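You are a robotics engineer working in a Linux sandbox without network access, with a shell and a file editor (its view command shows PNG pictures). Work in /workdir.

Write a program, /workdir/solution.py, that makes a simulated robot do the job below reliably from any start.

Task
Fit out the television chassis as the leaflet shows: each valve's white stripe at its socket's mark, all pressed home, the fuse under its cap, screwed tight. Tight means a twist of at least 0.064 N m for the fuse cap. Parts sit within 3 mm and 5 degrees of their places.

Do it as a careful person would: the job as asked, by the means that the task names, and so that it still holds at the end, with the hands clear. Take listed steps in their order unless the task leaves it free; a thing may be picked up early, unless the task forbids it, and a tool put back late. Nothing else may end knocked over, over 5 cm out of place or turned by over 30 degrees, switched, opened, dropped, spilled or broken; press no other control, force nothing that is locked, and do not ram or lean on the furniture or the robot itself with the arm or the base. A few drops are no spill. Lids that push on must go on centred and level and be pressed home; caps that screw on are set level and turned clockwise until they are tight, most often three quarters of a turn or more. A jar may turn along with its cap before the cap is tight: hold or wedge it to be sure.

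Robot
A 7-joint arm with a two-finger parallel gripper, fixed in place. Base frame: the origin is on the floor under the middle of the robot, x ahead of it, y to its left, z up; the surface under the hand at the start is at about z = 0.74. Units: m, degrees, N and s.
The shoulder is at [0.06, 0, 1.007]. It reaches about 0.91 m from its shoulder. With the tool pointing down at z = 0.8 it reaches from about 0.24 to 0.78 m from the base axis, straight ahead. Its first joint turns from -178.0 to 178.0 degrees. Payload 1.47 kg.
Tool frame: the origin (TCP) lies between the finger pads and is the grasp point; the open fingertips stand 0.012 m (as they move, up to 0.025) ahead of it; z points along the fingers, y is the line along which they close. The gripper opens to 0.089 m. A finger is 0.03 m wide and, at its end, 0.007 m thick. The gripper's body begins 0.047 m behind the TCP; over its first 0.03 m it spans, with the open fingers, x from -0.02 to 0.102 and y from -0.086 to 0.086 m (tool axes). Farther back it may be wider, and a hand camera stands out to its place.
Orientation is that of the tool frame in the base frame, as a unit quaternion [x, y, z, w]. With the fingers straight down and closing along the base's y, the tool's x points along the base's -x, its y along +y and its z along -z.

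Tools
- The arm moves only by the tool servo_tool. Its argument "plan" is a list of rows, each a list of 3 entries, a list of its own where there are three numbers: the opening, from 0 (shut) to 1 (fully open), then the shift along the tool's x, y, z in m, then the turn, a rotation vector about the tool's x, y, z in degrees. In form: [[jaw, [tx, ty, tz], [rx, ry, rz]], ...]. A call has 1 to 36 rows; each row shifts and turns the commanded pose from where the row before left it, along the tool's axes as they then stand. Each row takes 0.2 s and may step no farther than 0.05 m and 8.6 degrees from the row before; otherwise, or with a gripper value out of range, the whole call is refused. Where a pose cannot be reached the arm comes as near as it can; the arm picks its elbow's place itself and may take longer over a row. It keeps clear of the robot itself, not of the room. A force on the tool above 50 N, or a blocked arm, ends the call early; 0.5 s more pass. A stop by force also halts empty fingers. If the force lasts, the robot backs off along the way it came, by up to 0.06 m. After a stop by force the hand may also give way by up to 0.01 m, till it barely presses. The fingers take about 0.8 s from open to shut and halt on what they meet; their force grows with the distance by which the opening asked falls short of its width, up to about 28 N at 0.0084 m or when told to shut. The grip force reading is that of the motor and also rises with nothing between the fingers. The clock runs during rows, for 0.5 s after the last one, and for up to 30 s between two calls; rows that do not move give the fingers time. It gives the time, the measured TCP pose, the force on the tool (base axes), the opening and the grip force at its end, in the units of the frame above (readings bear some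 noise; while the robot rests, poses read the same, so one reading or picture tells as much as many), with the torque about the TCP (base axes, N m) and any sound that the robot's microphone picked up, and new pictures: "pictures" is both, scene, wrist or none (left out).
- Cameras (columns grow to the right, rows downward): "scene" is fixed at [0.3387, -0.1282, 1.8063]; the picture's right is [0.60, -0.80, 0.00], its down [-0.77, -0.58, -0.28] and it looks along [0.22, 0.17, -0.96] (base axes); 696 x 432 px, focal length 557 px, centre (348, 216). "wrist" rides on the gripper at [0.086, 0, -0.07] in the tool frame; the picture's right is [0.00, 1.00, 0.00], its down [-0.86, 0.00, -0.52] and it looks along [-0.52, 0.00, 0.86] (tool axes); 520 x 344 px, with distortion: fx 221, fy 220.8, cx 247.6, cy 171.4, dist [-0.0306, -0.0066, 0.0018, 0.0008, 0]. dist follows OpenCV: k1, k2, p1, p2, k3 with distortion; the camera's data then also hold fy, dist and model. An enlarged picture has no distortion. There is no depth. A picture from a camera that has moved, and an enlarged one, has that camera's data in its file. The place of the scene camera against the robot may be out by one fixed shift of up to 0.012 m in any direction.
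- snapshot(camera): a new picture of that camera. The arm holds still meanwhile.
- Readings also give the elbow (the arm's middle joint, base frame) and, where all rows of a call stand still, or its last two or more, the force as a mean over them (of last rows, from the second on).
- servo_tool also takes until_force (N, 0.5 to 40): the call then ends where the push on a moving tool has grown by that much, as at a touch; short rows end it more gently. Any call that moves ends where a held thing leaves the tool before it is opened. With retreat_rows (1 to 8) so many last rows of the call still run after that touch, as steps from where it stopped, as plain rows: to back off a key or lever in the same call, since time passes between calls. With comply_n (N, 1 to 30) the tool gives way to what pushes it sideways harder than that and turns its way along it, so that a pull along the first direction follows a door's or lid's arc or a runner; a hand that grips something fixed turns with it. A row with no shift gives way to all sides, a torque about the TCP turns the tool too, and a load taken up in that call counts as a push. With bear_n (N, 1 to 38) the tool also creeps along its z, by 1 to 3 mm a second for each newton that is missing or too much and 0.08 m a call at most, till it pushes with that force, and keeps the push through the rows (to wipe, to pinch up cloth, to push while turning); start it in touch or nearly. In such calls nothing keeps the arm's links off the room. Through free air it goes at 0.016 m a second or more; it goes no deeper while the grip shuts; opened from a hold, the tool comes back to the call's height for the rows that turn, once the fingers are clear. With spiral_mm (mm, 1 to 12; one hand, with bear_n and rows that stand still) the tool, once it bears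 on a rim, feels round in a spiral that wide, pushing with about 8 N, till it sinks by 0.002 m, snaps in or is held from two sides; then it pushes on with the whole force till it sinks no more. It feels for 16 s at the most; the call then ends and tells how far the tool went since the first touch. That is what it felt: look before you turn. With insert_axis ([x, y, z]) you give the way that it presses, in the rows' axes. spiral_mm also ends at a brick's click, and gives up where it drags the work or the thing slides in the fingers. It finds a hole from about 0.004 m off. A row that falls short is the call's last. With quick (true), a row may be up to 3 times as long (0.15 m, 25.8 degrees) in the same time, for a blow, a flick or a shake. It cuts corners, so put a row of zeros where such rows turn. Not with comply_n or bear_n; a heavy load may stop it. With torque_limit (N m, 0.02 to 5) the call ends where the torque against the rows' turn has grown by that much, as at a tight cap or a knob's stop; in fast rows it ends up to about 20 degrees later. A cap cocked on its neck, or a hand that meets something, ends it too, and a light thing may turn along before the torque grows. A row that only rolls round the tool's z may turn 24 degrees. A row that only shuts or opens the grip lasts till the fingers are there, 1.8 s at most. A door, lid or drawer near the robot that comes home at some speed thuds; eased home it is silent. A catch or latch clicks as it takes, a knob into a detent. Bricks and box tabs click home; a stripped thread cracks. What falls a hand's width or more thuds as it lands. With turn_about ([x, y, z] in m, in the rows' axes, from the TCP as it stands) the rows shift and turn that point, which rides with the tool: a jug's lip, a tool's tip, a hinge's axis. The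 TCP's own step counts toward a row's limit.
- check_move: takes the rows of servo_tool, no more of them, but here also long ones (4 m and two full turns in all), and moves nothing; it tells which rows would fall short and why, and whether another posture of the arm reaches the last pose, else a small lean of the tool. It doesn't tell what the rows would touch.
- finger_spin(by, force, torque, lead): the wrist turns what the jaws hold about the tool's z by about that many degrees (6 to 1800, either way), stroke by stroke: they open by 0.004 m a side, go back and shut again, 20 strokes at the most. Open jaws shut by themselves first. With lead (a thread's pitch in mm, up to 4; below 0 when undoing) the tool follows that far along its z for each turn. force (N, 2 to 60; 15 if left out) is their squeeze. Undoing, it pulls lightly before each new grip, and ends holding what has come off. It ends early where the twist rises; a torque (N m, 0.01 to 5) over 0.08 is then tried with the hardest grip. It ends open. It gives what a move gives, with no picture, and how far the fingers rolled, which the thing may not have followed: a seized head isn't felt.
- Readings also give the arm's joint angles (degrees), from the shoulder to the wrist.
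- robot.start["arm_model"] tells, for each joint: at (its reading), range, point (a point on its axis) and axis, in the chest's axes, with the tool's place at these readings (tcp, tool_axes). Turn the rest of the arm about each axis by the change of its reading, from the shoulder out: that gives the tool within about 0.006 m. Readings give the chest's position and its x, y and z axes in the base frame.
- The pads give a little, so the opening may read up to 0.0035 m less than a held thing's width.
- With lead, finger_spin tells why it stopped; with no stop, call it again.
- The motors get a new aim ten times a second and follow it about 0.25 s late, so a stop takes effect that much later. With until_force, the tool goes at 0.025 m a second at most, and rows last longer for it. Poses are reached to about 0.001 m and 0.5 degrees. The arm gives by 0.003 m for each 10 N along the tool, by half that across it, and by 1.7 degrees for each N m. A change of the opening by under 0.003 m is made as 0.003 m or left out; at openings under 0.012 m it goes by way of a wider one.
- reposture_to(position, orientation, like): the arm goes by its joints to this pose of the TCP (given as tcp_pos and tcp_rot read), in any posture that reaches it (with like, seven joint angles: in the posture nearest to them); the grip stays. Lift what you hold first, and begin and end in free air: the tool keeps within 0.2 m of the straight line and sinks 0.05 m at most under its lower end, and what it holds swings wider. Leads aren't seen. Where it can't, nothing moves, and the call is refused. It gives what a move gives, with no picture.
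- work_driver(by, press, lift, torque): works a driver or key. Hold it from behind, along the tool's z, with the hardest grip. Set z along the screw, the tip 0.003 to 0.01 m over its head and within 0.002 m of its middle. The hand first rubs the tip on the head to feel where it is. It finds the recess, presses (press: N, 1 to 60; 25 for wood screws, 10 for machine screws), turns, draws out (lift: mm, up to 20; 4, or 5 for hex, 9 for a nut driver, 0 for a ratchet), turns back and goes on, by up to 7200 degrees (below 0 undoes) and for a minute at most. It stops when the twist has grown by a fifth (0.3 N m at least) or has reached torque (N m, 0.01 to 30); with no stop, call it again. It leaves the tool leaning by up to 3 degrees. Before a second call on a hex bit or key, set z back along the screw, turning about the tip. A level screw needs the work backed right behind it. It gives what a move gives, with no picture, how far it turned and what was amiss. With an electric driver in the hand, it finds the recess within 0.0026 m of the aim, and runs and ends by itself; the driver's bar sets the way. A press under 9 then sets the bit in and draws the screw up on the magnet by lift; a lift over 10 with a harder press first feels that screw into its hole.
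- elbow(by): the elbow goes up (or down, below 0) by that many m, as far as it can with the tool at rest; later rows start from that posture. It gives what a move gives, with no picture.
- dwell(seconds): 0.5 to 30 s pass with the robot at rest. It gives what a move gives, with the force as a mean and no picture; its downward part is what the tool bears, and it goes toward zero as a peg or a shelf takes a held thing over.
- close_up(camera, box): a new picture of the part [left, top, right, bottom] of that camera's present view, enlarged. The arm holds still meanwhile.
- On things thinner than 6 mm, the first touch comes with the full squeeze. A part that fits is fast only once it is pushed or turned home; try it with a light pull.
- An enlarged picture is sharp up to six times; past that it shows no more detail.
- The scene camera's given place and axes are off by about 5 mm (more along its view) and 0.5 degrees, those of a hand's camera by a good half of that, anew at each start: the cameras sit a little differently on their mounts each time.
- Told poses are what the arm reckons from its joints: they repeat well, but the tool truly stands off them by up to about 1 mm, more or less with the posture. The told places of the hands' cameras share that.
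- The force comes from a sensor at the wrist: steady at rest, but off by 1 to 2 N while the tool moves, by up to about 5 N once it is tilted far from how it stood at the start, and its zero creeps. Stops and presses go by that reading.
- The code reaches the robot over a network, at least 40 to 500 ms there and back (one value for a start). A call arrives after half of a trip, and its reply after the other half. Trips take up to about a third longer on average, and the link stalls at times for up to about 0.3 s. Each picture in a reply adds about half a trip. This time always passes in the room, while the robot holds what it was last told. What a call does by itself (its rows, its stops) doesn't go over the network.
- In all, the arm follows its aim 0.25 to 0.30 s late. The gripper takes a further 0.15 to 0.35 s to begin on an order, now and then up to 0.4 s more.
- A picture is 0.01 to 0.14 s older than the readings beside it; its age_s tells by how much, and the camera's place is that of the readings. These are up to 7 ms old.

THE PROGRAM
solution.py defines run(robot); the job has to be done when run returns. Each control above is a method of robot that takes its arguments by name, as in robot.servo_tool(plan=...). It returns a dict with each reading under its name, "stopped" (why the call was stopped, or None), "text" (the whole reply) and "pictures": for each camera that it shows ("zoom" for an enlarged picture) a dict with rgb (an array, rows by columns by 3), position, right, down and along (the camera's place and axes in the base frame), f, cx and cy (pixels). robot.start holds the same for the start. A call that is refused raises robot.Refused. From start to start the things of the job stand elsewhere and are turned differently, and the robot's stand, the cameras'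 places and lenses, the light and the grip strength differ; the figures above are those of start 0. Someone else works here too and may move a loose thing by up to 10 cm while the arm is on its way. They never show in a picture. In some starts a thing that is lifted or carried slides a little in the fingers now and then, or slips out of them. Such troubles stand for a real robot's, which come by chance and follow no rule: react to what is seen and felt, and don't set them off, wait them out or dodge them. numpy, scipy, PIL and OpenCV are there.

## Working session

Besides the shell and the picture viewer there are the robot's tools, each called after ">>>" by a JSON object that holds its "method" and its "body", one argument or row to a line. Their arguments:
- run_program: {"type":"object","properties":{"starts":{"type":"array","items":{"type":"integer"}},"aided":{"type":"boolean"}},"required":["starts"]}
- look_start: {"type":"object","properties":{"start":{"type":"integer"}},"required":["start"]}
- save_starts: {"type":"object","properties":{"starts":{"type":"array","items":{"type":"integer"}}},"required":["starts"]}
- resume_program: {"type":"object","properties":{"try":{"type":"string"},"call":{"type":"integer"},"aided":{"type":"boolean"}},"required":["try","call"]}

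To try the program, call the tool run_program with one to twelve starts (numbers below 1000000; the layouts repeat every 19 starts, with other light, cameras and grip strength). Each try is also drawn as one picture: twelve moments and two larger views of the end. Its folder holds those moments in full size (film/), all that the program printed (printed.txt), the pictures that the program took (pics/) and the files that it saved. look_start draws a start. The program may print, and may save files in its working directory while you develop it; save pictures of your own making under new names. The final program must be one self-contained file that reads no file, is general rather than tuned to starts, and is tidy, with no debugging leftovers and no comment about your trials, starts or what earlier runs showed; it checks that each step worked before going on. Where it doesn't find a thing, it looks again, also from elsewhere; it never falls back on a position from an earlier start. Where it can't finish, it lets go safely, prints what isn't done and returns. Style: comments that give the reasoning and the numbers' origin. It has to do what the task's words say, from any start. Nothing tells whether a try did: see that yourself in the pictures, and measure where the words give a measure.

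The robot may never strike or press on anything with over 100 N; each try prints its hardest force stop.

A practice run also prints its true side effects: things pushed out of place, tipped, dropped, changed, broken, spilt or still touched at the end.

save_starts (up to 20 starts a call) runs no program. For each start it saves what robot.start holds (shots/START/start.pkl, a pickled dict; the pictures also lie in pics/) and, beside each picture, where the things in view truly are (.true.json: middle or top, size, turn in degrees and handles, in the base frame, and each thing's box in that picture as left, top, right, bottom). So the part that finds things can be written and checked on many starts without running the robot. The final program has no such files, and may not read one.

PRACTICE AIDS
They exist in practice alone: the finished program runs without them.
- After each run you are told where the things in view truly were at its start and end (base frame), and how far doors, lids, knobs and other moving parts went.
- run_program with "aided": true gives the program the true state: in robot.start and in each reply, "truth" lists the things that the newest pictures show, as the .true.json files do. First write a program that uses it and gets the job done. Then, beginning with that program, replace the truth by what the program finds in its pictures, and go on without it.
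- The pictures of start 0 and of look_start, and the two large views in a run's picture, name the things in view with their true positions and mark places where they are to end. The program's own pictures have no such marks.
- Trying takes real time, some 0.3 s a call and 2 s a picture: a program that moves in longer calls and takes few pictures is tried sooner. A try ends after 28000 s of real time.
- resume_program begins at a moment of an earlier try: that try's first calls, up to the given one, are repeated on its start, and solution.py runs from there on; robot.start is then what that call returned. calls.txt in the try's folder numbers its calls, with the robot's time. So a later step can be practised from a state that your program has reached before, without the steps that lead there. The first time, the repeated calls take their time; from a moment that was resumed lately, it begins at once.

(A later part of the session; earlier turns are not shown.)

```bash
cd /workdir && cat src/60_plan.py
```

```text
# ---------------------------------------------------------------------------------------------
# Planning: how to hold a part, where to put it, and from where to look
# ---------------------------------------------------------------------------------------------

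STEEP = 16  # the most by which a grip may lean that presses a part right home
PLAY = 8 * MM  # the least by which the fingers open wider than a part
SHOVE = 35 * MM  # how far a part is pushed to get it clear of its neighbours
LEVEL_COSTS = np.array([0.9, 0.35, 0.1, 0, np.inf])  # tight to airy; level -1 is the last
RISES = (0, 0), (-5, 0), (-10, 0), (-12, 8), (-18, 0), (-24, 14), (-30, 0), (-42, 20)  # joints 2, 4


@functools.cache
def grips(kind, clamp):
    """Tool poses in a part's frame whose pads close in that way, with their costs and the angle
    between tool and axis. A grip costs by how little of the part lies well inside the pads."""
    tip, heights = fingertip(clamp.width), clamp.contacts[:, 2]
    sideways = np.array([2, 3.5, 5, 7.5, 10, 12.5, 15, 20]) * MM  # finer for shallow grips
    pitch, x, z = grid(clamp.pitches, np.r_[-sideways, 0, sideways],
                       np.arange(heights.min() - 0.02, heights.max() + 0.02, clamp.step)).T
    poses = pose(turn(Y, pitch + 180), np.c_[x, 0 * x, z]) @ shift(-tip * Z)
    across, _, along = np.moveaxis(apply(inverse(poses), clamp.contacts), -1, 0)
    depth = np.minimum(16 * MM - np.abs(across), np.minimum(tip - along, along - tip + 0.032))
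    holds = np.clip((depth / MM - 1) / 5.5, 0, 1) / len(np.unique(clamp.contacts[:, 0]))
    held = holds.sum(1) + 1e-9
    lever = np.abs(holds @ heights / held - apply(inverse(clamp.frame), kind.middle)[0, 2])
    costs = 6 / np.minimum(held, 24) + 12 * lever + 20 * np.abs(dot(holds, across)) / held
    poses, costs = clamp.frame @ poses[held > 3], costs[held > 3]
    # The rest of the part must keep clear of the pads, the links and the palm.
    across, aside, along = np.moveaxis(apply(inverse(poses), kind.shape.solids.skin(8 * MM)), -1, 0)
    wider = (np.abs(aside) > clamp.width / 2 + MM) & (np.abs(across) < 17 * MM)
    limits = np.where(wider, tip + MM, np.where(np.abs(across) < 0.02, tip - 0.048, -0.042))
    fits = (along > limits).all(1)
    return poses[fits], costs[fits], angle(poses[fits, :3, 2], -Z).round(1)


def spins(kind, R=np.eye(3)):
    """Turns about a part's axis that leave its shape alike; the first makes its y level.
    For a lying part they roll the tool, which matters more, so their steps are finer."""
    if kind is SELECTOR:
        return pose(turn(Z, np.array([0.0, 180])), np.zeros(3))
    first = azimuth(R[2]) if abs(R[2, 2]) < 0.999 else 0
    return pose(turn(Z, first + np.arange(0, 360, 15 if abs(R[2, 2]) > 0.5 else 5)), np.zeros(3))


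def slant_cost(poses):
    """The tool should point down and close level; it may not point up or roll beyond 46 degrees.
    Tilted past 60, the wrist lies low among the things and the force reads less well."""
    tilt, roll = angle(poses[..., :3, 2], -Z), np.abs(angle(poses[..., :3, 1], Z) - 90)
    cost = (tilt / 85) ** 2 + (np.maximum(tilt - 60, 0) / 25) ** 2 + (roll / 30) ** 2
    return np.where((tilt < 93) & (roll < 46), cost, np.inf)


def shallow_cost(poses, part, clamp):
    """A part may slide some 2 cm down between the pads. They should reach that far below the
    highest place where they touch it, or else nearly to its underside."""
    top = apply(part.T @ clamp.frame, clamp.contacts)[:, 2].max()
    wanted = max(top - 0.02, part.middle[2] - lowest(part.kind, part.T[:3, :3]) + 3 * MM)
    x, _, z, height = np.moveaxis(poses[..., 2, :], -1, 0)
    return 130 * np.maximum(height + fingertip(clamp.width) * z - 0.015 * np.abs(x) - wanted, 0)


def way_in(poses):
    """The steepest direction in the plane of the pads: open fingers pass a part along it."""
    return unit(Z - poses[..., 2, 1, None] * poses[..., :3, 1])


class Aim:
    """Poses that a part might be put in, each with its price, on the body ground. seat is the
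    number of its seat if that is its home; pitches limit the angle between tool and axis; the
    part may be let go as much as slack above the pose."""

    def __init__(self, ground, targets, prices, pitches=(0, 180), seat=None, slack=0.0):
        self.ground, self.pitches, self.seat, self.slack = ground, pitches, seat, slack
        self.targets = np.reshape(targets, (-1, 4, 4))
        self.prices = prices + np.zeros(len(self.targets))


class Move:
    """A part taken with a grip (the tool's pose in its frame) to one of an aim's targets."""

    def __init__(self, part, aim):
        self.part, self.aim, self.cost = part, aim, np.inf
        self.keyed = aim.seat is not None and part.kind in VALVES  # else it may arrive spun
        self.grip = self.width = self.target = self.pick_joints = self.place_joints = None


def cheapest(moves):
    return min(moves, key=lambda move: move.cost)


class Planner:
    def __init__(self, bench, kinematics):
        self.bench, self.kinematics = bench, kinematics
        self.spent = []  # tool poses that have led nowhere; those like them cost more

    def room(self, *without):
        """The room round all bodies but these. It ends behind the leaflet and 0.34 m beside
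        the mat, where the walls are. Until the bench is known, it is taken as full."""
        bench, shoulder = self.bench, self.kinematics.shoulder
        stand = Shape().rod(120, -300, 70).solids.placed(shift(shoulder))
        outlines = [*stand.outlines()]
        if bench.leaflet and bench.mat and bench.parts:
            outlines += [*bench.solids(bench.table, bench.leaflet, *without).outlines()]
            corners = apply(bench.leaflet.T, LEAFLET_CORNERS)
            outlines += [*np.linspace(corners[[0, 1, 4, 5]], corners[[2, 3, 2, 3]], 60)]
            floor, back, middle = bench.table.T[2, 3], corners[:, 0].max() + 0.02, bench.mat.middle
        elif bench.chassis:
            middle = bench.chassis.middle
            floor, back = middle[2] + 0.1, middle[0] + 0.27
        else:
            floor, back, middle = 0.92, 0.85, np.zeros(3)
        return Room(outlines, floor, grid((-0.1, back), middle[1] + np.array([-0.63, 0.7]), [0]))

    def posture_costs(self, poses, room, like=None):
        """Postures and their costs for poses from which the arm can also rise by 5 cm."""
        joints, costs = self.kinematics.postures(poses, room, like)
        good = np.isfinite(costs)
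        raised, extra = self.kinematics.postures(shift(0.05 * Z) @ poses[good], room, joints[good])
        swing_ = np.abs(raised - joints[good]).max(1)
        costs[good] += np.where(np.isfinite(extra) & (swing_ < 40), (swing_ / 40) ** 2, np.inf)
        return joints, costs

    def margin_costs(self, poses, room, hand):
        """What the nearness of things costs at these poses and on the way in."""
        levels = room.level(hand, poses)
        for back in (0.015, 0.04):
            rolled = (levels >= 0) & (np.abs(poses[:, 2, 1]) > 0.05)
            before = shift(back * way_in(poses[rolled])) @ poses[rolled]
            levels[rolled] = np.minimum(levels[rolled], room.level(hand, before))
        return LEVEL_COSTS[levels]

    def rate(self, poses, costs, room, hand, limit, first_only=False, like=None):
        """Add to the costs of tool poses those of posture and margins; inf where the sum is
        not under the limit. With first_only, just the cheapest is sure to be worked out."""
        shape = costs.shape
        poses, costs = poses.reshape(-1, 4, 4), costs.ravel()
        left = np.flatnonzero((costs < limit) & self.kinematics.plausible(poses))
        left = left[room.clear(hand, poses[left], Room.TIGHT, strides=(61, 11))]
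        joints, totals = np.zeros((len(poses), 7)), np.full(len(poses), np.inf)
        joints[left], extra = self.posture_costs(poses[left], room, like)
        costs = costs[left] + extra
        for spent in self.spent:
            costs += 1.5 * (np.abs((poses[left] - spent) * [1, 1, 1, 8]).max((1, 2)) < 0.2)
        for some in np.array_split(np.argsort(costs), len(costs) // 150 + 1):
            some = some[costs[some] < (min(limit, totals.min()) if first_only else limit)]
            if not len(some):
                break
            totals[left[some]] = costs[some] + self.margin_costs(poses[left[some]], room, hand)
        return joints.reshape(shape + (7,)), totals.reshape(shape)

    def best_move(self, part, aim, room, limit=np.inf):
        """The cheapest move under the limit for this aim; its cost is inf if there is none."""
        move = Move(part, aim)
        for clamp in part.kind.clamps:
            self.improve(move, clamp, room, limit)
        return move

    def improve(self, move, clamp, room, limit):
        """Try a clamp's grips for a move, in the order of the least that they can cost."""
        part, aim, kind = move.part, move.aim, move.part.kind
        table, costs, pitch = grips(kind, clamp)
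        allowed = (aim.pitches[0] <= pitch) & (pitch <= aim.pitches[1])
        table, costs = table[allowed], costs[allowed] + aim.prices.min()
        turned = spins(kind, part.T[:3, :3])[:, None] @ table
        slants = slant_cost(part.T @ turned) + shallow_cost(part.T @ turned, part, clamp)
        arriving = turned if move.keyed else spins(kind)[:, None] @ table
        bounds = costs + slants.min(0) + slant_cost(aim.targets[0] @ arriving).min(0)
        order = np.argsort(bounds)[:np.isfinite(bounds).sum()]
        hand = hand_for(clamp.width, PLAY)
        for some in np.array_split(order, len(order) // 60 + 1):
            limit = min(limit, move.cost)
            if not len(some) or bounds[some[0]] >= limit:
                break
            pick_joints, picks = self.rate(part.T @ turned[:, some], costs[some] + slants[:, some],
                                           room, hand, limit)
            good = np.isfinite(picks.min(0))
            if not good.any():
                continue
            some, pick_joints, picks = some[good], pick_joints[:, good], picks[:, good]
            places = shift(aim.slack * Z) @ aim.targets[:, None, None] @ arriving[:, some]
            so_far = (picks if move.keyed else picks.min(0)) + slant_cost(places)
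            so_far += (aim.prices - aim.prices.min())[:, None, None]
            place_joints, totals = self.rate(places, so_far, room, hand, limit, first_only=True)
            if totals.min() < limit:
                k, s, j = np.unravel_index(totals.argmin(), totals.shape)
                spin = s if move.keyed else picks[:, j].argmin()
                move.cost, move.grip, move.width = totals.min(), turned[spin, some[j]], clamp.width
                move.target = aim.targets[k] @ arriving[s, some[j]] @ inverse(move.grip)
                move.pick_joints, move.place_joints = pick_joints[spin, j], place_joints[k, s, j]

    def open_spots(self, part, count):
        """The best few free places on the bare table or mat, and their prices: they should be
        well away from other things and at an easy reach of about 0.42 m."""
        bench = self.bench
        places = bench.bare[norm(bench.bare - part.middle) > 0.04]
        gaps = bench.solids(bench.table, bench.mat, part).distances(places + 0.015 * Z).min(0)
        prices = (12 * np.maximum(0.11 - gaps, 0) + 4 * np.abs(self.reach(places) - 0.42)
                  + 0.5 * norm(places - part.middle))
        best = np.argsort(prices)[:count]
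        best = best[gaps[best] > part.kind.size + 0.01]
        return places[best], prices[best]

    def raised_spots(self, part, ground, spots):
        """Those of a fixture's spots (in its frame, mm) that are free and within the reach of a
        tool that points straight down, and their prices."""
        places = apply(ground.T, np.array(spots) * MM)
        gaps = solids_of(self.bench.parts).distances(places + 0.015 * Z).min(0)
        good = (gaps > part.kind.width / 2 + 0.006) & (self.reach(places) < 0.7)
        return places[good], self.reach(places[good]) + 8 * np.maximum(0.06 - gaps[good], 0)

    def reach(self, places):
        return norm((places - self.kinematics.shoulder)[..., :2])

    def flat_spots(self, part):
        """For each body that a part may be set down on: the body, its spots and their prices.
        On a ledge, a small part can be held with the tool lower down than on the table."""
        bench = self.bench
        ledges = (bench.rack, RACK_LEDGES), (bench.chassis, CHASSIS_LEDGES)
        return [(bench.table, *self.open_spots(part, 8))] + [
            (ground, *self.raised_spots(part, ground, spots))
            for ground, spots in ledges if part.kind.small]

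    def home_aims(self, part, seat):
        """Home, best in a grip from straight above. Small parts may be held far aslant; they
        are then only set in loosely, since the fingers would meet the seat, and pressed later."""
        kind, chassis, home = part.kind, self.bench.chassis, self.bench.seat_pose(part.kind, seat)
        aims = [Aim(chassis, home, 0, (0, 1), seat), Aim(chassis, home, 0.7, (2, STEEP), seat),
                Aim(chassis, home, 1.2, (STEEP, 93), seat, kind.loose)]
        return aims[:1 if kind is FUSE_CAP else 2 + kind.small]  # screwing needs a straight grip

    def standing_aims(self, part):
        """Upright, from where a grip from above can take it home. Valves stand in the rack."""
        spots = self.flat_spots(part) if part.kind in (CAN, TOP_CAP, FUSE_CAP, KNOB) else []
        if part.kind in VALVES:
            spots = [(self.bench.rack, *self.raised_spots(part, self.bench.rack, RACK_HOLES))]
        price = 4 if part.axis[2] > 0.999 else 1  # what stands already gains little
        return [Aim(ground, shift(places), prices + price, (0, 93), slack=MM)
                for ground, places, prices in spots if len(places)]

    def lying_aims(self, part, slack):
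        """Lying at any heading; the selector can do so on its broad or its narrow side."""
        for side in [turn(Y, 90), turn(X, 90)][:1 + (part.kind is SELECTOR)]:
            turns = turn(Z, np.arange(0, 360, 30.0))[:, None] @ side
            lift = lowest(part.kind, side) * Z
            for ground, places, prices in self.flat_spots(part):
                if len(places):
                    yield Aim(ground, pose(turns, places[:4] + lift) @ shift(-part.kind.middle),
                              np.tile(prices[:4], len(turns)), slack=slack)

    def detour(self, part, rest, goal, room, limit):
        """The first of two moves, which lays the part down so that the second can reach the goal;
        it bears the cost of both. The second is planned backward. Mostly one of the two is the
        hard one, so each in turn chooses where the part is to lie."""
        there = part_at(part.kind, shift(goal.slack * Z) @ goal.targets[goal.prices.argmin()])
        price = goal.prices.min() + 1.2
        onward = self.best_move(there, Aim(None, rest.targets, rest.prices + price, goal.pitches),
                                room, limit - 1)
        if onward.cost == np.inf:
            return onward
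        fitted = self.best_move(part, Aim(rest.ground, onward.target, onward.cost, slack=rest.slack),
                                room, limit)
        first = self.best_move(part, rest, room, min(limit, fitted.cost) - onward.cost + 1)
        if first.cost < np.inf:
            first.cost = self.best_move(there, Aim(None, first.target, first.cost + price,
                                                   goal.pitches), room, limit).cost
        return cheapest([fitted, first])

    def next_move(self, part, seat=None, without=()):
        """The best next move for a part on its way to that seat, or, with no seat, to a place
        where it is handy. A valve goes home only from standing, with its stripe measured."""
        room, kind = self.room(part, *without), part.kind
        standing = self.standing_aims(part)
        ready = seat is not None and (kind not in VALVES or part.keyed)
        best = Move(part, Aim(None, [], 0))
        for aim in (self.home_aims(part, seat) if ready else []) + standing:
            best = cheapest([best, self.best_move(part, aim, room, best.cost)])
        goals = standing + self.home_aims(part, seat or 0)[2:]
        # Only if nothing else will do is a small part let go as much as 12 mm above the ground.
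        for slack, bar in [(4 * MM, 5), (12 * MM, 100)][:1 + kind.small]:
            if best.cost > bar:
                for rest, goal in itertools.product(self.lying_aims(part, slack), goals):
                    best = cheapest([best, self.detour(part, rest, goal, room, best.cost)])
        return best

    def shove(self, part):
        """For a part that cannot be gripped where it is: the tool pose and posture from which the
        shut fingertips can push it into freer room, and the way they then go; or None."""
        others, skin = self.bench.solids(part), part.solids.skin(5 * MM)
        tops = others.outlines()[..., 2].max(1)
        walls = others.only(tops > skin[:, 2].min() + 3 * MM)
        leans = np.r_[[[0, 0]], grid(np.arange(0, 360, 45), (12, 25, 40))]  # heading and tilt
        heights = skin[:, 2].min() + np.arange(3, max(np.ptp(skin[:, 2]) / MM - 3, 4), 3) * MM
        way, spin, lean, aside, height = grid(
            np.arange(0, 360, 15), np.arange(0, 360, 90), np.arange(len(leans)),
            np.array([-0.5, 0, 0.5]) * part.kind.width, heights[::len(heights) // 5 + 1]).T
        ahead, (side, tilt) = heading(way), leans[lean.astype(int)].T
        costs = (20 * np.abs(self.reach(part.middle + SHOVE * ahead) - 0.45) + (tilt / 45) ** 2
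                 + 60 * (height - height.min() + np.abs(aside)))
        run_up = np.zeros(len(way))
        for direction in np.unique(way):
            step = SHOVE * heading(direction)
            swept = np.concatenate([skin + share * step for share in (0.3, 0.6, 1)])
            end = part.middle + step
            back = sum(norm(place - end) < 0.8 * SHOVE for place in self.bench.doubted)
            end[2] = self.bench.floor(end[None], 5 * MM)[0] + 3 * MM  # it may go over an edge
            gap = others.only(tops > end[2]).distances(end).min()
            costs[way == direction] += (np.inf if walls.distances(swept).min() < -MM else
                                        40 * max(0.06 - gap, 0) + 5 * back)
            run_up[way == direction] = ((part.middle - skin) @ unit(step)).max() + 0.022
        R = turn(heading(side), tilt) @ turn(Z, way + spin) @ turn(X, 180)
        tips = part.middle - run_up[:, None] * ahead + aside[:, None] * cross(Z, ahead)
        tips[:, 2] = height
        corner = dot(R[:, :, :2], (np.sign(R[:, 2, :2].round(2)) * [-16, -8] * MM)[:, None])
        tips -= corner - dot(corner, ahead)[:, None] * ahead  # the lowest one meets the part
        starts, hand = pose(R, tips) @ shift(-fingertip(0) * Z), hand_for(0)
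        joints, costs = self.rate(starts, costs, self.room(), hand, np.inf)
        room = self.room(part)
        for k in np.argsort(costs)[:np.isfinite(costs).sum()]:
            stroke = (SHOVE + 0.012) * ahead[k]
            path = shift(np.linspace(0, 1, 12)[:, None] * stroke) @ starts[k]
            if (room.clear(hand, path, Room.TIGHT).all()
                    and np.abs(self.kinematics.postures(path, room, joints[k])[0] - joints[k]).max() < 25):
                return starts[k], joints[k], stroke
        return None

    def viewpoint(self, place, wish, radius, distances, camera, joints, part=None, facing=None):
        """A tool pose and posture from which the camera sees a place, or None.

        wish is the direction toward the camera, facing the heading of the tool's x if that
        matters. What lies within radius of the place should show above the fingers: between
        -7 and 40 degrees off the tool's axis. Directions cost by how much of the part is hidden.
        """
        tilts, turns = grid(np.arange(0, 71, 10), np.arange(0, 360, 15)).T
        directions = np.r_[[wish], turn(Z, turns) @ turn(Y, tilts) @ Z]
        directions = np.unique(directions[angle(directions, wish) < 36].round(6), axis=0)
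        costs = (angle(directions, wish) / 16) ** 2
        if part:
            skin, others = part.solids.skin(0.01), self.bench.solids(part)
            for k, direction in enumerate(directions):
                front = skin[(skin - part.middle) @ direction > -0.2 * part.kind.size]
                costs[k] += 6 * others.hide(front, place + distances[0] * direction).mean()
        half = min(np.degrees(np.arctan(radius / distances[0])), 23.5)
        k, distance, ray, roll = grid(np.arange(len(directions)), distances,
                                      np.linspace(half - 7, 40 - half, 3), np.arange(0, 360, 15)).T
        k = k.astype(int)
        R = swing(Z, directions)[k] @ turn(Z, roll) @ turn(X, 180) @ turn(Y, ray)
        poses = pose(R, place + distance[:, None] * directions[k]) @ shift(-camera[:3, 3])
        costs = costs[k] + 10 * (distance - distances[0]) + (angle(R[:, :, 2], -Z) / 70) ** 2
        if facing is not None:
            costs += (wrap(roll - facing) / 40) ** 2
        room, hand, best, least = self.room(), ANY_OPENING, None, np.inf
        order = np.argsort(costs)
        for some in np.array_split(order, len(order) // 700 + 1):
            if costs[some[0]] > least - 0.3:
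                break
            some = some[self.kinematics.plausible(poses[some])]
            postures, extra = self.kinematics.postures(poses[some], room, joints)
            totals = costs[some] + extra
            good = np.flatnonzero(totals < least)
            good = good[room.clear(hand, poses[some[good]], Room.AIRY)]
            if len(good):
                k = good[totals[good].argmin()]
                best, least = (poses[some[k]], postures[k]), totals[k]
        return best

    def way_out(self, tool, joints, room, hand):
        """The nearest pose on the way up from this one that is well clear, or else the
        clearest that the arm reaches, and its posture."""
        poses = shift(np.arange(0, 0.2, 0.005)[:, None] * way_in(tool)) @ tool
        postures, costs = self.kinematics.postures(poses, room, joints)
        steps = np.abs(np.diff(postures, axis=0, prepend=postures[:1])).max(1)
        reached = np.logical_and.accumulate(np.isfinite(costs) & (steps < 10)).sum()
        if not reached:
            return tool, joints
        levels = room.level(hand, poses[:reached])
        k = min(levels.argmax() + 1, reached - 1) if levels.max() >= 0 else reached - 1
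        return poses[k], postures[k]

    def route(self, start, end, room, hand):
        """Postures to go through, straight in the joints, from start to end; None if there is
        no way. Where the straight way is blocked, the arm rises at one end or both."""
        def leg(a, b, level):
            poses, core = self.kinematics.forward(np.linspace(a, b, int(np.abs(b - a).max()) + 3))
            if level >= 0 and not (room.clear(hand, poses, level).all()
                                   and room.above(core, Room.ARM).min() > -0.02):
                return None
            # reposture_to takes another way if the tool would stray 0.2 m or sink 0.05 m.
            tips = poses[:, :3, 3]
            if (norm(tips - np.linspace(tips[0], tips[-1], len(tips))).max() > 0.12
                    or tips[:, 2].min() < tips[[0, -1], 2].min() - 0.03):
                return leg(a, (a + b) / 2, -1) + leg((a + b) / 2, b, -1)
            return [b] if np.abs(b - a).max() > 0 else []

        def raised(joints):
            tool, core = self.kinematics.forward(joints[None])
            level = room.level(hand, tool)[0] if room.above(core, Room.ARM).min() > -0.02 else -1
            for second, fourth in RISES:
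                high = joints + [0, second, 0, fourth, 0, 0, 0]
                within = np.clip(high, self.kinematics.low, self.kinematics.high) == high
                if within[high != joints].all() and leg(joints, high, level) is not None:
                    yield -second, high

        pairs = sorted(itertools.product(raised(start), raised(end)),
                       key=lambda pair: pair[0][0] + pair[1][0])
        for level in (Room.AIRY, Room.ROOMY):
            for (_, a), (_, b) in pairs:
                middle = leg(a, b, level)
                if middle is not None:
                    return leg(start, a, -1) + middle + leg(b, end, -1) or [end]
        return None
```

```bash
cd /workdir && cat src/75_scout.py src/80_job.py
```

```text
# ---------------------------------------------------------------------------------------------
# Getting about the bench and looking at things
# ---------------------------------------------------------------------------------------------

def toward(heading_, tilt):
    """The direction that leans from the vertical by tilt toward that heading."""
    return turn(Z, heading_) @ turn(Y, tilt) @ Z


class Scout:
    def __init__(self, arm, bench, planner):
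        self.arm, self.bench, self.planner = arm, bench, planner
        self.views = []  # of the part that was last inspected

    def withdraw(self, room=None):
        """Rise straight up till the hand, and what it holds, are well clear."""
        arm = self.arm
        clear, _ = self.planner.way_out(arm.aim, arm.joints, room or self.planner.room(),
                                        arm.hand if arm.load else ANY_OPENING)
        if norm(clear[:3, 3] - arm.aim[:3, 3]) > 6 * MM:
            arm.slide(clear)

    def travel(self, target, joints):
        arm, room = self.arm, self.planner.room()
        self.withdraw(room)
        for rises in range(3):
            route = self.planner.route(arm.joints, joints, room, arm.hand)
            if route:
                break
            if rises == 2:
                raise Trouble("no free way for the arm")
            arm.slide(shift(0.04 * Z) @ arm.aim)
            arm.aim = arm.tool
        for posture in route[:-1]:
            arm.hop(posture)
        arm.hop(joints, target)
        arm.rest()  # the arm lags, and a picture is older than the pose told with it

    def hover(self, tool, joints):
        """Go to where the way in to a tool pose begins."""
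        self.travel(*self.planner.way_out(tool, joints, self.planner.room(), self.arm.hand))

    def look(self, place, wishes, radius, distances=(0.2, 0.24, 0.29), part=None, facing=None):
        """Views of a place from about these directions, as far as the arm can get there."""
        arm, views = self.arm, []
        self.withdraw()
        for wish in wishes:
            found = self.planner.viewpoint(place, wish, radius, distances, arm.camera, arm.joints,
                                           part, facing)
            if not found:
                continue
            try:
                self.travel(*found)
            except Trouble:
                continue  # the other views have to do
            if arm.opening < FULL_OPENING:  # open fingers hide least
                arm.grip(FULL_OPENING)
            views.append(arm.picture(place, radius))
        return views

    def find_chassis(self):
        """Find the chassis from high up, and return views of it from all round."""
        bench = self.bench
        for x, y in ((0.55, 0), (0.55, 0.3), (0.55, -0.3), (0.4, 0), (0.4, 0.4), (0.4, -0.4)):
            bench.chassis = None
            for view in self.look(np.array([x, y, 0.78]), [Z], 0.3, (0.44, 0.48), facing=0):
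                T = bench.spot_chassis(view, (0.766, 0.786, 0.806))  # the table is at about 0.74
                bench.chassis = T if T is None else Body(CHASSIS, T)
            if not bench.chassis:
                continue
            views = []
            for facing, tilt in ((0, -16), (0, 24), (90, 10), (150, -6), (0, -30), (-90, 10), (-150, -6)):
                views += self.look(bench.chassis.middle + [0.02, -0.02, 0.01],
                                   [toward(facing, -tilt)], 0.085, (0.25, 0.29), facing=facing)
            if bench.calibrate(views) > 0.45:
                return views
        raise Trouble("the chassis is not in sight")

    def sweep(self, wish):
        """Overlapping views of the whole bench."""
        middle, views = self.bench.chassis.middle * [1, 1, 0] + self.bench.table.middle * Z, []
        for row, x in enumerate((-0.16, 0.02, 0.18)):
            for y in np.linspace(-0.5, 0.46, 7)[::1 - row % 2 * 2]:
                place = middle + [x, y, 0]
                views += self.look(place, [wish], 0.16, (0.36, 0.4), facing=azimuth(place) / 2)
        return views

    def survey(self):
        """Build the model of the bench."""
        bench = self.bench
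        close, views = self.find_chassis(), []
        for wish in (Z, toward(90, 20), toward(-90, 20)):
            views += self.sweep(wish)
            if not bench.mat:  # more views of the chassis tell the camera's mount better
                spots = apply(bench.chassis.T, grid((-0.06, 0.06), (-0.12, 0, 0.06), [0]))
                bench.calibrate(close + [view for view in views if view.shows(spots).sum() > 1])
            if bench.find_fixtures(views):
                bench.find_bare_ground(views)
                return self.collect(views)
        raise Trouble("mat, rack, block or leaflet are not in sight")

    def collect(self, views, centre=None, radius=None):
        """Add the missing parts that these views show, each after a close look."""
        bench = self.bench
        known = list(bench.parts)
        leads = bench.find_parts(views, centre, radius)
        gone = [part for part in sorted(set(bench.parts) - set(known), key=lambda part: part.middle[1])
                if not self.inspect(part) and part.rating > 0.5]
        for part in gone if centre is None else ():  # clearly seen before, so it has been moved
            if bench.missing(part.kind):
                self.search_round(part.middle)
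        holes = [part_at(FUSE, T) for T in bench.fuse_holes()[:2 if centre is None else 3]]
        holes.sort(key=lambda fuse: -bench.refine(part_at(FUSE, fuse.T), views).rating)
        for lead in itertools.islice(filter(bench.might_be_new, holes + leads), 12):
            self.inspect(lead)

    def inspect(self, part):
        """Look closely at the place of a part. Returns the part as found there, or None.
        The ends of a part tell which way round it is, so a lying one is seen from both."""
        for _ in range(2):
            if abs(part.axis[2]) > 0.9:
                first, tilts = azimuth(-part.middle), ((0, 42), (120, 36), (240, 36))
            else:
                first, tilts = azimuth(part.axis), ((0, 42), (90, 0), (180, 42))
            self.views = self.look(part.middle, [toward(first + side, tilt) for side, tilt in tilts],
                                   part.kind.size + 0.022, part=part)
            if len(self.views) < 2:
                return part if part in self.bench.parts else None
            before, part = part, self.bench.recognise(part, self.views)
            if part is None:
                return None
            if norm(part.middle - before.middle) < 0.015 and abs(part.axis @ before.axis) > 0.8:
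                break
        return part

    def search_round(self, place):
        """Look for missing parts within 16 cm of a place; others move things by up to 10 cm."""
        place, views = place * [1, 1, 0] + self.bench.table.middle * Z, []
        for step in [0 * X, *0.08 * heading(np.arange(45, 360, 90))]:
            views += self.look(place + step, [Z], 0.13, (0.3, 0.34, 0.38))
        self.collect(views, place, 0.16)

    def search(self, kind, place):
        """Look for a missing part round the place where it last was, then everywhere."""
        if place is not None:
            self.search_round(place)
        for wish in (Z, toward(90, 25), toward(-90, 25)):
            if self.bench.missing(kind):
                self.collect(self.sweep(wish))

    def read_stripe(self, valve_):
        """How far the stripe of a standing valve, just inspected, lies off its -x; None if it
        cannot be seen. Seen within 25 degrees of head-on, it is measured to a degree."""
        others, views = self.bench.solids(valve_), list(self.views)
        spare = list(azimuth(-valve_.middle) + np.array([180, 60, -60, 150, -150, 90, -90]))
        while True:
            stripe = find_stripe(valve_, views, others)
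            if not spare or stripe and stripe[1] < 25:
                return stripe and stripe[0]
            side = spare.pop(0)
            if stripe:
                side, spare = azimuth(-valve_.T[:3, 0]) + stripe[0], []
            views += self.look(valve_.T[:3, 3] + 0.015 * Z, [toward(side, 45)], 0.04, part=valve_)


# ---------------------------------------------------------------------------------------------
# The job
# ---------------------------------------------------------------------------------------------

ORDER = TALL, FAT, TOP_CAP, SHORT, CAN, SELECTOR, FUSE, FUSE_CAP, KNOB  # as on the leaflet
# Where to try if a part lands on its seat's rim: along the pads, and across them, where they
# have centred it. Chamfers catch it from 1.1 mm off or more.
RIM_SEARCH = sorted(grid(range(-3, 4), range(-2, 3)) * 1.4 * MM, key=lambda at: norm(at * [2, 3]))[:23]


class Job:
    def __init__(self, robot):
        self.bench = Bench()
        self.arm = Arm(robot, self.bench.optics)
        self.planner = Planner(self.bench, self.arm.kinematics)
        self.scout = Scout(self.arm, self.bench, self.planner)
        self.taken_from = None  # tool pose and posture in which the part in the hand was gripped
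        self.last_place = {}  # for each kind, where one was last handled or missed
        self.astray = []  # parts that have left the hand in a trouble
        self.setbacks = Trouble, robot.Refused, ValueError  # the last: a fit with nothing to go by

    def loose(self, kind):
        return [part for part in self.bench.parts if part.kind is kind and part.seat is None]

    def undone(self):
        done = [(part.kind, part.seat) for part in self.bench.parts]
        return [(kind, seat) for kind in ORDER for seat in range(kind.count)
                if (kind, seat) not in done]

    def open_round(self, part, width, tool):
        """Open the fingers as wide as the room round a grip allows."""
        room = self.planner.room(part)
        plays = (play for play in (18 * MM, 12 * MM)
                 if room.clear(hand_for(width, play), tool[None], Room.SNUG)[0])
        self.arm.grip(min(width + next(plays, PLAY), FULL_OPENING))

    def pick(self, move):
        """Take a part. A last picture from just above shows whether it is still there."""
        arm, bench, part, name = self.arm, self.bench, move.part, move.part.kind.name
        self.scout.withdraw()
        self.open_round(part, move.width, part.T @ move.grip)
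        self.scout.hover(part.T @ move.grip, move.pick_joints)
        views, others = [arm.picture(part.middle, part.kind.size + 0.012)], bench.solids(part)
        seen = fit(part_at(part.kind, part.T), views, others, FINE, UPRIGHT[:2])
        edges = edge_support(seen, views, others)
        if len(edges) > 20 and (edges.mean() < 0.4 or norm(seen.middle - part.middle) > 6 * MM):
            raise Trouble(f"the {name} is not where it was")
        short = arm.approach(part.T @ move.grip)
        if short > 2.5 * MM:
            raise Trouble(f"the fingers met something on the way to the {name}")
        if short:  # the fingertips have grazed the ground
            arm.slide(shift(0.5 * MM * Z) @ arm.tool)
        tool = arm.tool
        arm.grip(0)
        if not arm.holds(move.width):
            if arm.width < 2 * MM:
                bench.doubted.append(part.middle)
            self.open_round(part, move.width, tool)
            raise Trouble(f"the fingers did not close on the {name}")
        bench.parts.remove(part)
        views = [arm.picture(part.middle, part.kind.size + 0.012)]
        seems = self.fit_between_pads(part_at(part.kind, arm.tool @ inverse(move.grip)), views, others)
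        arm.load = Load(part, move.width, inverse(move.grip), inverse(arm.tool) @ seems.T)
        self.taken_from = tool, move.pick_joints
        if part.kind is FUSE_CAP and bench.seat_under(part) is not None:  # it went on badly
            arm.spin(-1440)
            arm.grip(0)
        arm.slide(shift(0.015 * way_in(tool)) @ arm.aim, 0.005)

    def fit_between_pads(self, part, views, others):
        x, y, z = self.arm.tool[:3, :3].T
        free = [np.r_[x, 0 * x], np.r_[z, 0 * z], np.r_[0 * y, y]]
        return fit(part_at(part.kind, part.T), views, others, FINE, free)

    def has_slid(self):
        """Look at the part in the hand, and note its new pose if it has slid between the pads.

        One picture tells little depth, so only two lines are tried: the way its weight pulls
        now, and the way it did when it was lifted. Up to 3 mm, a slide looks like the degree or
        two by which every part pivots; that much is left to the feeling for the seat.
        """
        arm, load, others = self.arm, self.arm.load, self.bench.solids()
        kind, axes, lifted = load.part.kind, arm.tool[:3, :3], self.taken_from[0]
        before = part_at(kind, arm.tool @ load.seems)
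        view = arm.picture(before.middle, kind.size + 0.012)
        shown = visible_edges(before, view, others)
        if len(shown) < 20:
            return False
        ups = np.array([way_in(arm.tool), axes @ (way_in(lifted) @ lifted[:3, :3])])
        slides = np.concatenate([-length * MM * ups for length in np.arange(-2.5, 9.1, 0.5)])
        tried = [part_at(kind, shift(slide) @ before.T) for slide in slides]
        supports = [match_edges(part, view, shown, 0.5 * MM)[3].mean() for part in tried]
        far = norm(slides) > 3.2 * MM
        best = np.argmax(supports - 0.08 * far)
        refitted = self.fit_between_pads(tried[best], [view], others)
        if edge_support(refitted, [view], others).mean() < 0.36:
            raise Trouble(f"the {kind.name} has swung round in the fingers")
        if far[best]:
            slide = shift(slides[best] @ axes)
            arm.load = load._replace(T=slide @ load.T, seems=slide @ load.seems)
        return far[best]

    def locate_chassis(self, views):
        """Follow the chassis if it has been shifted."""
        bench = self.bench
        others = Solids.join([bench.solids(bench.chassis),
                              solids_of([self.arm.held] if self.arm.load else [])])
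        seen = max((fit(Body(CHASSIS, bench.chassis.T), views, others, spreads, FLAT)
                    for spreads in (FINE, COARSE + FINE)),
                   key=lambda body: edge_support(body, views, others).mean())
        edges = edge_support(seen, views, others)
        if len(edges) > 60 and edges.mean() > 0.35:
            bench.move_chassis(seen.T)

    def bring(self, move):
        """Carry the part in the hand to just above its target; returns the tool's pose there."""
        arm, bench, kind = self.arm, self.bench, move.part.kind
        target, rise = move.target, move.aim.slack + 3 * MM
        self.scout.hover(shift(move.aim.slack * Z) @ target @ move.grip, move.place_joints)
        self.has_slid()
        if move.aim.seat is not None:
            on_chassis = inverse(bench.chassis.T) @ target
            self.locate_chassis([arm.picture(target[:3, 3], 0.08)])
            target, rise = bench.chassis.T @ on_chassis, kind.mouth + 3 * MM
        for _ in range(3):
            goal = target @ inverse(arm.load.T)
            short = arm.approach(shift(rise * Z) @ goal)
            if short:
                arm.slide(shift(3 * MM * Z) @ arm.aim)
            if not self.has_slid():
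                if short < 5 * MM:
                    return goal
                break
        bench.bare = bench.bare[norm(bench.bare - target[:3, 3]) > 0.08]  # not that spot again
        raise Trouble(f"the {kind.name} does not come down freely")

    def insert(self, kind, goal):
        """Press the part in the hand into its seat, feeling round if it lands on the rim. There
        the pads give by up to 2 mm under a gentle push. A part that is held aslant would swing
        under a firm one, so it is only set in."""
        arm = self.arm
        push = (FIRM if angle(goal[:3, 2], -Z) < STEEP + 1 else GENTLE) if kind.snaps else 3
        rim = kind.mouth - (3.3 if kind.snaps else 2.2) * MM
        across = unit(goal[:3, 1] * [1, 1, 0])
        for offset in RIM_SEARCH @ np.array([cross(across, Z), across]):
            arm.slide(shift(offset + (kind.mouth + 1.5 * MM) * Z) @ goal)
            try:
                if arm.press(shift(offset) @ goal, push, rim) < rim:
                    return
            except Trouble:
                if arm.snapped:  # the jolt of the snap has stopped the arm
                    return
                raise
            arm.slide(shift(2 * MM * Z) @ arm.aim)
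        raise Trouble(f"the {kind.name} does not find its seat")

    def release(self, T):
        """Let go of the part in the hand, which is then taken to be at the pose T."""
        (part, width, *_), self.arm.load = self.arm.load, None
        part.T = T
        self.open_round(part, width, self.arm.tool)
        self.bench.parts.append(part)
        self.last_place[part.kind] = part.middle

    def push_down(self, part, seat):
        """Press a part that has not snapped in home with the shut fingertips."""
        arm, kind = self.arm, part.kind
        tips = pose(turn(Z, np.arange(0, 360, 15)) @ turn(X, 180), (kind.top + fingertip(0)) * Z)
        tips = self.bench.seat_pose(kind, seat) @ tips
        joints, costs = self.planner.rate(tips, np.zeros(len(tips)), self.planner.room(part),
                                          hand_for(0), np.inf)
        if costs.min() == np.inf:
            raise Trouble(f"no way to press on the {kind.name}")
        goal = tips[costs.argmin()]
        above = shift((part.T[2, 3] - self.bench.seat_pose(kind, seat)[2, 3] + 5 * MM) * Z) @ goal
        arm.grip(0)
        self.scout.hover(above, joints[costs.argmin()])
        if arm.approach(above):
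            arm.slide(shift(3 * MM * Z) @ arm.aim)
        arm.press(goal, FIRM if kind.snaps else 3)

    def seat_error(self, part, seat):
        """Look at a part in its seat. Returns how far it is off sideways and upward, its tilt,
        and the angle between a valve's stripe and the mark."""
        bench, kind = self.bench, part.kind
        front = azimuth(-bench.chassis.T[:3, 0])
        views = self.scout.look(part.middle, [toward(front + side, 48) for side in (0, 65, -65)],
                                kind.size + 0.03, part=part)
        self.locate_chassis(views)
        others, home = bench.solids(part), bench.seat_pose(kind, seat)
        free = UPRIGHT if kind.small else None  # small parts show no tilt of a few degrees
        seen = max((fit(part_at(kind, shift(rise * kind.mouth * Z) @ home), views, others,
                        COARSE[4:], free) for rise in (0, 0.4, 0.8)),
                   key=lambda one: edge_support(one, views, others).mean())
        if edge_support(seen, views, others).mean() < 0.3:
            raise Trouble(f"the {kind.name} is not in its seat")
        part.T, off, turned = seen.T, seen.middle - part_at(kind, home).middle, 0
        if kind in VALVES:
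            stripe = find_stripe(part, views, others)
            turned = stripe[0] + azimuth(part.T[:3, 0]) - azimuth(home[:3, 0]) if stripe else 180
        return norm(off[:2]), off[2], angle(seen.axis, Z), abs(wrap(turned))

    def confirm(self, part, seat):
        """Count a part as seated if it is within the 3 mm and 5 degrees asked. A push fit must
        also have been heard to snap in, or else have been pushed firmly twice."""
        kind = part.kind
        for pushes in range(3):
            aside, high, tilt, turned = self.seat_error(part, seat)
            if aside > 3 * MM or max(tilt, turned) > 4:
                break
            if high < 3 * MM if self.arm.snapped else high < 2 * MM and (pushes == 2 or not kind.snaps):
                part.seat, part.T = seat, self.bench.seat_pose(kind, seat)
                return
            if pushes == 2 or kind is FUSE_CAP:
                break
            self.push_down(part, seat)
        raise Trouble(f"the {kind.name} is not right in its seat")

    def carry_out(self, move):
        arm, part, seat = self.arm, move.part, move.aim.seat
        self.planner.spent += [part.T @ move.grip, move.target @ move.grip]
        self.pick(move)
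        goal = self.bring(move)
        T = goal @ arm.load.T
        if seat is None:
            arm.press(goal, LIGHT)
            return self.release(T)
        self.insert(part.kind, goal)
        tight = part.kind is not FUSE_CAP or any(arm.spin(360) for _ in range(8))
        self.release(T)
        if not tight:
            raise Trouble("the fuse cap does not tighten")
        self.confirm(part, seat)

    def put_back(self):
        """Carry the part in the hand, perhaps by a thinner piece now, to where it was taken."""
        arm, (tool, joints) = self.arm, self.taken_from
        arm.load = arm.load._replace(width=round(arm.width + 2 * MM, 3))
        with contextlib.suppress(*self.setbacks):  # then it has gone, or is let go on the way
            self.scout.hover(tool, joints)
            early = arm.approach(shift(0.012 * Z) @ tool)
            arm.press(tool, 5 if early else LIGHT)  # 5 N bring a part that has swung level

    def recover(self):
        """After a trouble: get the hand empty, and note the part that it had."""
        arm = self.arm
        arm.read(arm.robot.dwell(seconds=1))
        arm.aim = arm.tool
        if not arm.load:
            return
        self.astray.append(arm.load.part)
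        if arm.width > 2 * MM:
            self.put_back()
        if arm.width > 2 * MM:
            self.release(arm.held.T)
        else:
            self.last_place[arm.load.part.kind], arm.load = arm.held.middle, None

    def find_astray(self):
        """Parts that were dropped or put back are found at once, lest the hand run into them."""
        while self.astray:
            part = self.astray.pop()
            if part in self.bench.parts:
                self.scout.inspect(part)
            if self.bench.missing(part.kind):
                self.scout.search(part.kind, self.last_place[part.kind])

    def examine(self, part):
        """The part as a fresh look shows it, a standing valve with its stripe at its -x."""
        self.last_place[part.kind] = part.middle
        found = self.scout.inspect(part)
        if found is None:
            self.scout.search_round(part.middle)
            raise Trouble(f"the {part.kind.name} has gone")
        found.keyed = False
        if found.kind in VALVES and found.axis[2] > 0.999:
            stripe = self.scout.read_stripe(found)
            found.keyed = stripe is not None
            found.T = found.T @ pose(turn(Z, stripe or 0), 0 * Z)
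        return found

    def advance(self, kind, seat):
        """Make one move toward filling a seat: of a part of that kind if any can be gripped,
        else of a neighbour that is in the way, else a shove. What stands in a seat comes first,
        then what stands or lies near."""
        bench, planner = self.bench, self.planner
        parts = sorted(self.loose(kind), key=lambda part: (
            bench.seat_under(part) is None, planner.reach(part.middle) - part.axis[2]))
        for k, part in enumerate(parts):
            parts[k] = part = self.examine(part)
            if kind is FUSE and bench.seat_under(part) is not None:  # too deep to grip again
                return self.confirm(part, seat)
            move = planner.next_move(part, seat)
            if move.cost < np.inf:
                return self.carry_out(move)
        for part in parts:
            near = sorted((other for other in bench.parts if other.seat is None),
                          key=lambda other: norm(other.middle - part.middle))
            for other in near[1:4]:
                if (norm(other.middle - part.middle) < 0.25
                        and planner.next_move(part, seat, [other]).cost < np.inf
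                        and planner.next_move(other).cost < np.inf):
                    move = planner.next_move(self.examine(other))
                    if move.cost < np.inf:
                        return self.carry_out(move)
        return self.shove(kind)

    def shove(self, kind):
        """Push a part of that kind a little way, so that it may then be gripped."""
        arm = self.arm
        for part in self.loose(kind):
            plan = self.planner.shove(part)
            if plan:
                start, joints, stroke = plan
                self.planner.spent.append(start)
                self.scout.withdraw()
                arm.grip(0)
                self.scout.hover(start, joints)
                if arm.approach(start):
                    arm.slide(shift(MM * Z) @ arm.tool)
                self.bench.doubted.append(part.middle)
                arm.slide(shift(stroke) @ arm.aim, until_force=5)
                part.T = shift(SHOVE * unit(stroke)) @ part.T
                return arm.slide(shift(-5 * MM * unit(stroke)) @ arm.aim)
        self.bench.doubted += [part.middle for part in self.loose(kind)]

    def fill(self, kind, seat):
        """Fill one seat; False if that does not succeed."""
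        for _ in range(16):
            try:
                self.find_astray()
                if not self.loose(kind):
                    self.scout.search(kind, self.last_place.get(kind))
                if not self.loose(kind):
                    return False
                self.advance(kind, seat)
            except self.setbacks:
                self.recover()
            if (kind, seat) not in self.undone():
                self.planner.spent = []
                return True
        return False

    def clear_behind(self):
        """What lies between chassis and leaflet is hard to reach once the back row of valves
        stands, so it is moved out beforehand."""
        for part in list(self.bench.parts):
            x, y, _ = apply(inverse(self.bench.chassis.T), part.middle)[0] / MM
            if x > 95 and -200 < y < 100 and part.axis[2] < 0.9:  # the row and half a hand
                try:
                    move = self.planner.next_move(self.examine(part))
                    if move.cost < np.inf:
                        self.carry_out(move)
                except self.setbacks:
                    self.recover()

    def run(self):
        try:
            self.scout.survey()
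            self.clear_behind()
            while self.undone() and self.fill(*self.undone()[0]):
                pass
            self.scout.look(self.bench.chassis.middle, [toward(180, 30)], 0.16, (0.4, 0.45))
        except self.setbacks as trouble:
            print(trouble)
        for kind in dict.fromkeys(kind for kind, _ in self.undone()):
            print(f"not done: {kind.name}")


def run(robot):
    Job(robot).run()
```

```bash
cd /workdir && python3 dev/knock.py 028; cat src/*.py | awk 'length > 100 {print length": "$0}'; python3 -m pyflakes dev/sol.py 2>&1 | head; ls runs/028_start3; tail -5 runs/028_start3/printed.txt
```

```text
028_start29 1 fat valve@[743, 330, 761] p84-85 d3 t1 y-59
028_start3 2 round knob@[609, -216, 757] p56-57 d5 t0 y1; short valve@[478, 464, 758] p99-100 d3 t0 y-54
028_start30 0 
028_start48 1 fat valve@[743, 330, 761] p85-86 d3 t1 y-26
028_start53 0 
101:     where = steps[1:-1] + peak * (after - before) / np.maximum(4 * here - 2 * (before + after), 1e-6)
101:             rows, spots = np.nonzero((toward @ edges[:, 6:9].T) * (toward @ edges[:, 9:12].T) < 0.04)
102:             alike = norm(self.middles - self.middles[scores.argmax()]) < 0.3 * self.kind.size + 2 * MM
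103:         high = solids_of([self.rack, self.block, self.chassis]).only([0, 1, 2]).top(points, low, inset)
101:         raised = solids_of([self.rack, self.block, self.chassis]).only([0, 1, 2]).top(places, ground)
101:         return any(map(self.missing, rivals)) and not any(overlap(lead, part) for part in self.parts)
101:         fitted = self.best_move(part, Aim(rest.ground, onward.target, onward.cost, slack=rest.slack),
107:                     and np.abs(self.kinematics.postures(path, room, joints[k])[0] - joints[k]).max() < 25):
106:             for facing, tilt in ((0, -16), (0, 24), (90, 10), (150, -6), (0, -30), (-90, 10), (-150, -6)):
103:         gone = [part for part in sorted(set(bench.parts) - set(known), key=lambda part: part.middle[1])
101:             self.views = self.look(part.middle, [toward(first + side, tilt) for side, tilt in tilts],
103: RIM_SEARCH = sorted(grid(range(-3, 4), range(-2, 3)) * 1.4 * MM, key=lambda at: norm(at * [2, 3]))[:23]
103:         seems = self.fit_between_pads(part_at(part.kind, arm.tool @ inverse(move.grip)), views, others)
104:             if high < 3 * MM if self.arm.snapped else high < 2 * MM and (pushes == 2 or not kind.snaps):
python3.13: No module named pyflakes
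calls.txt
film
film.png
log.txt
pics
printed.txt
solution.py
states.pkl
troubles: the knob has left the fingers
mem 571 MB real 1352 s, clock 2413, calls 1763, pics 379, undone 0
```

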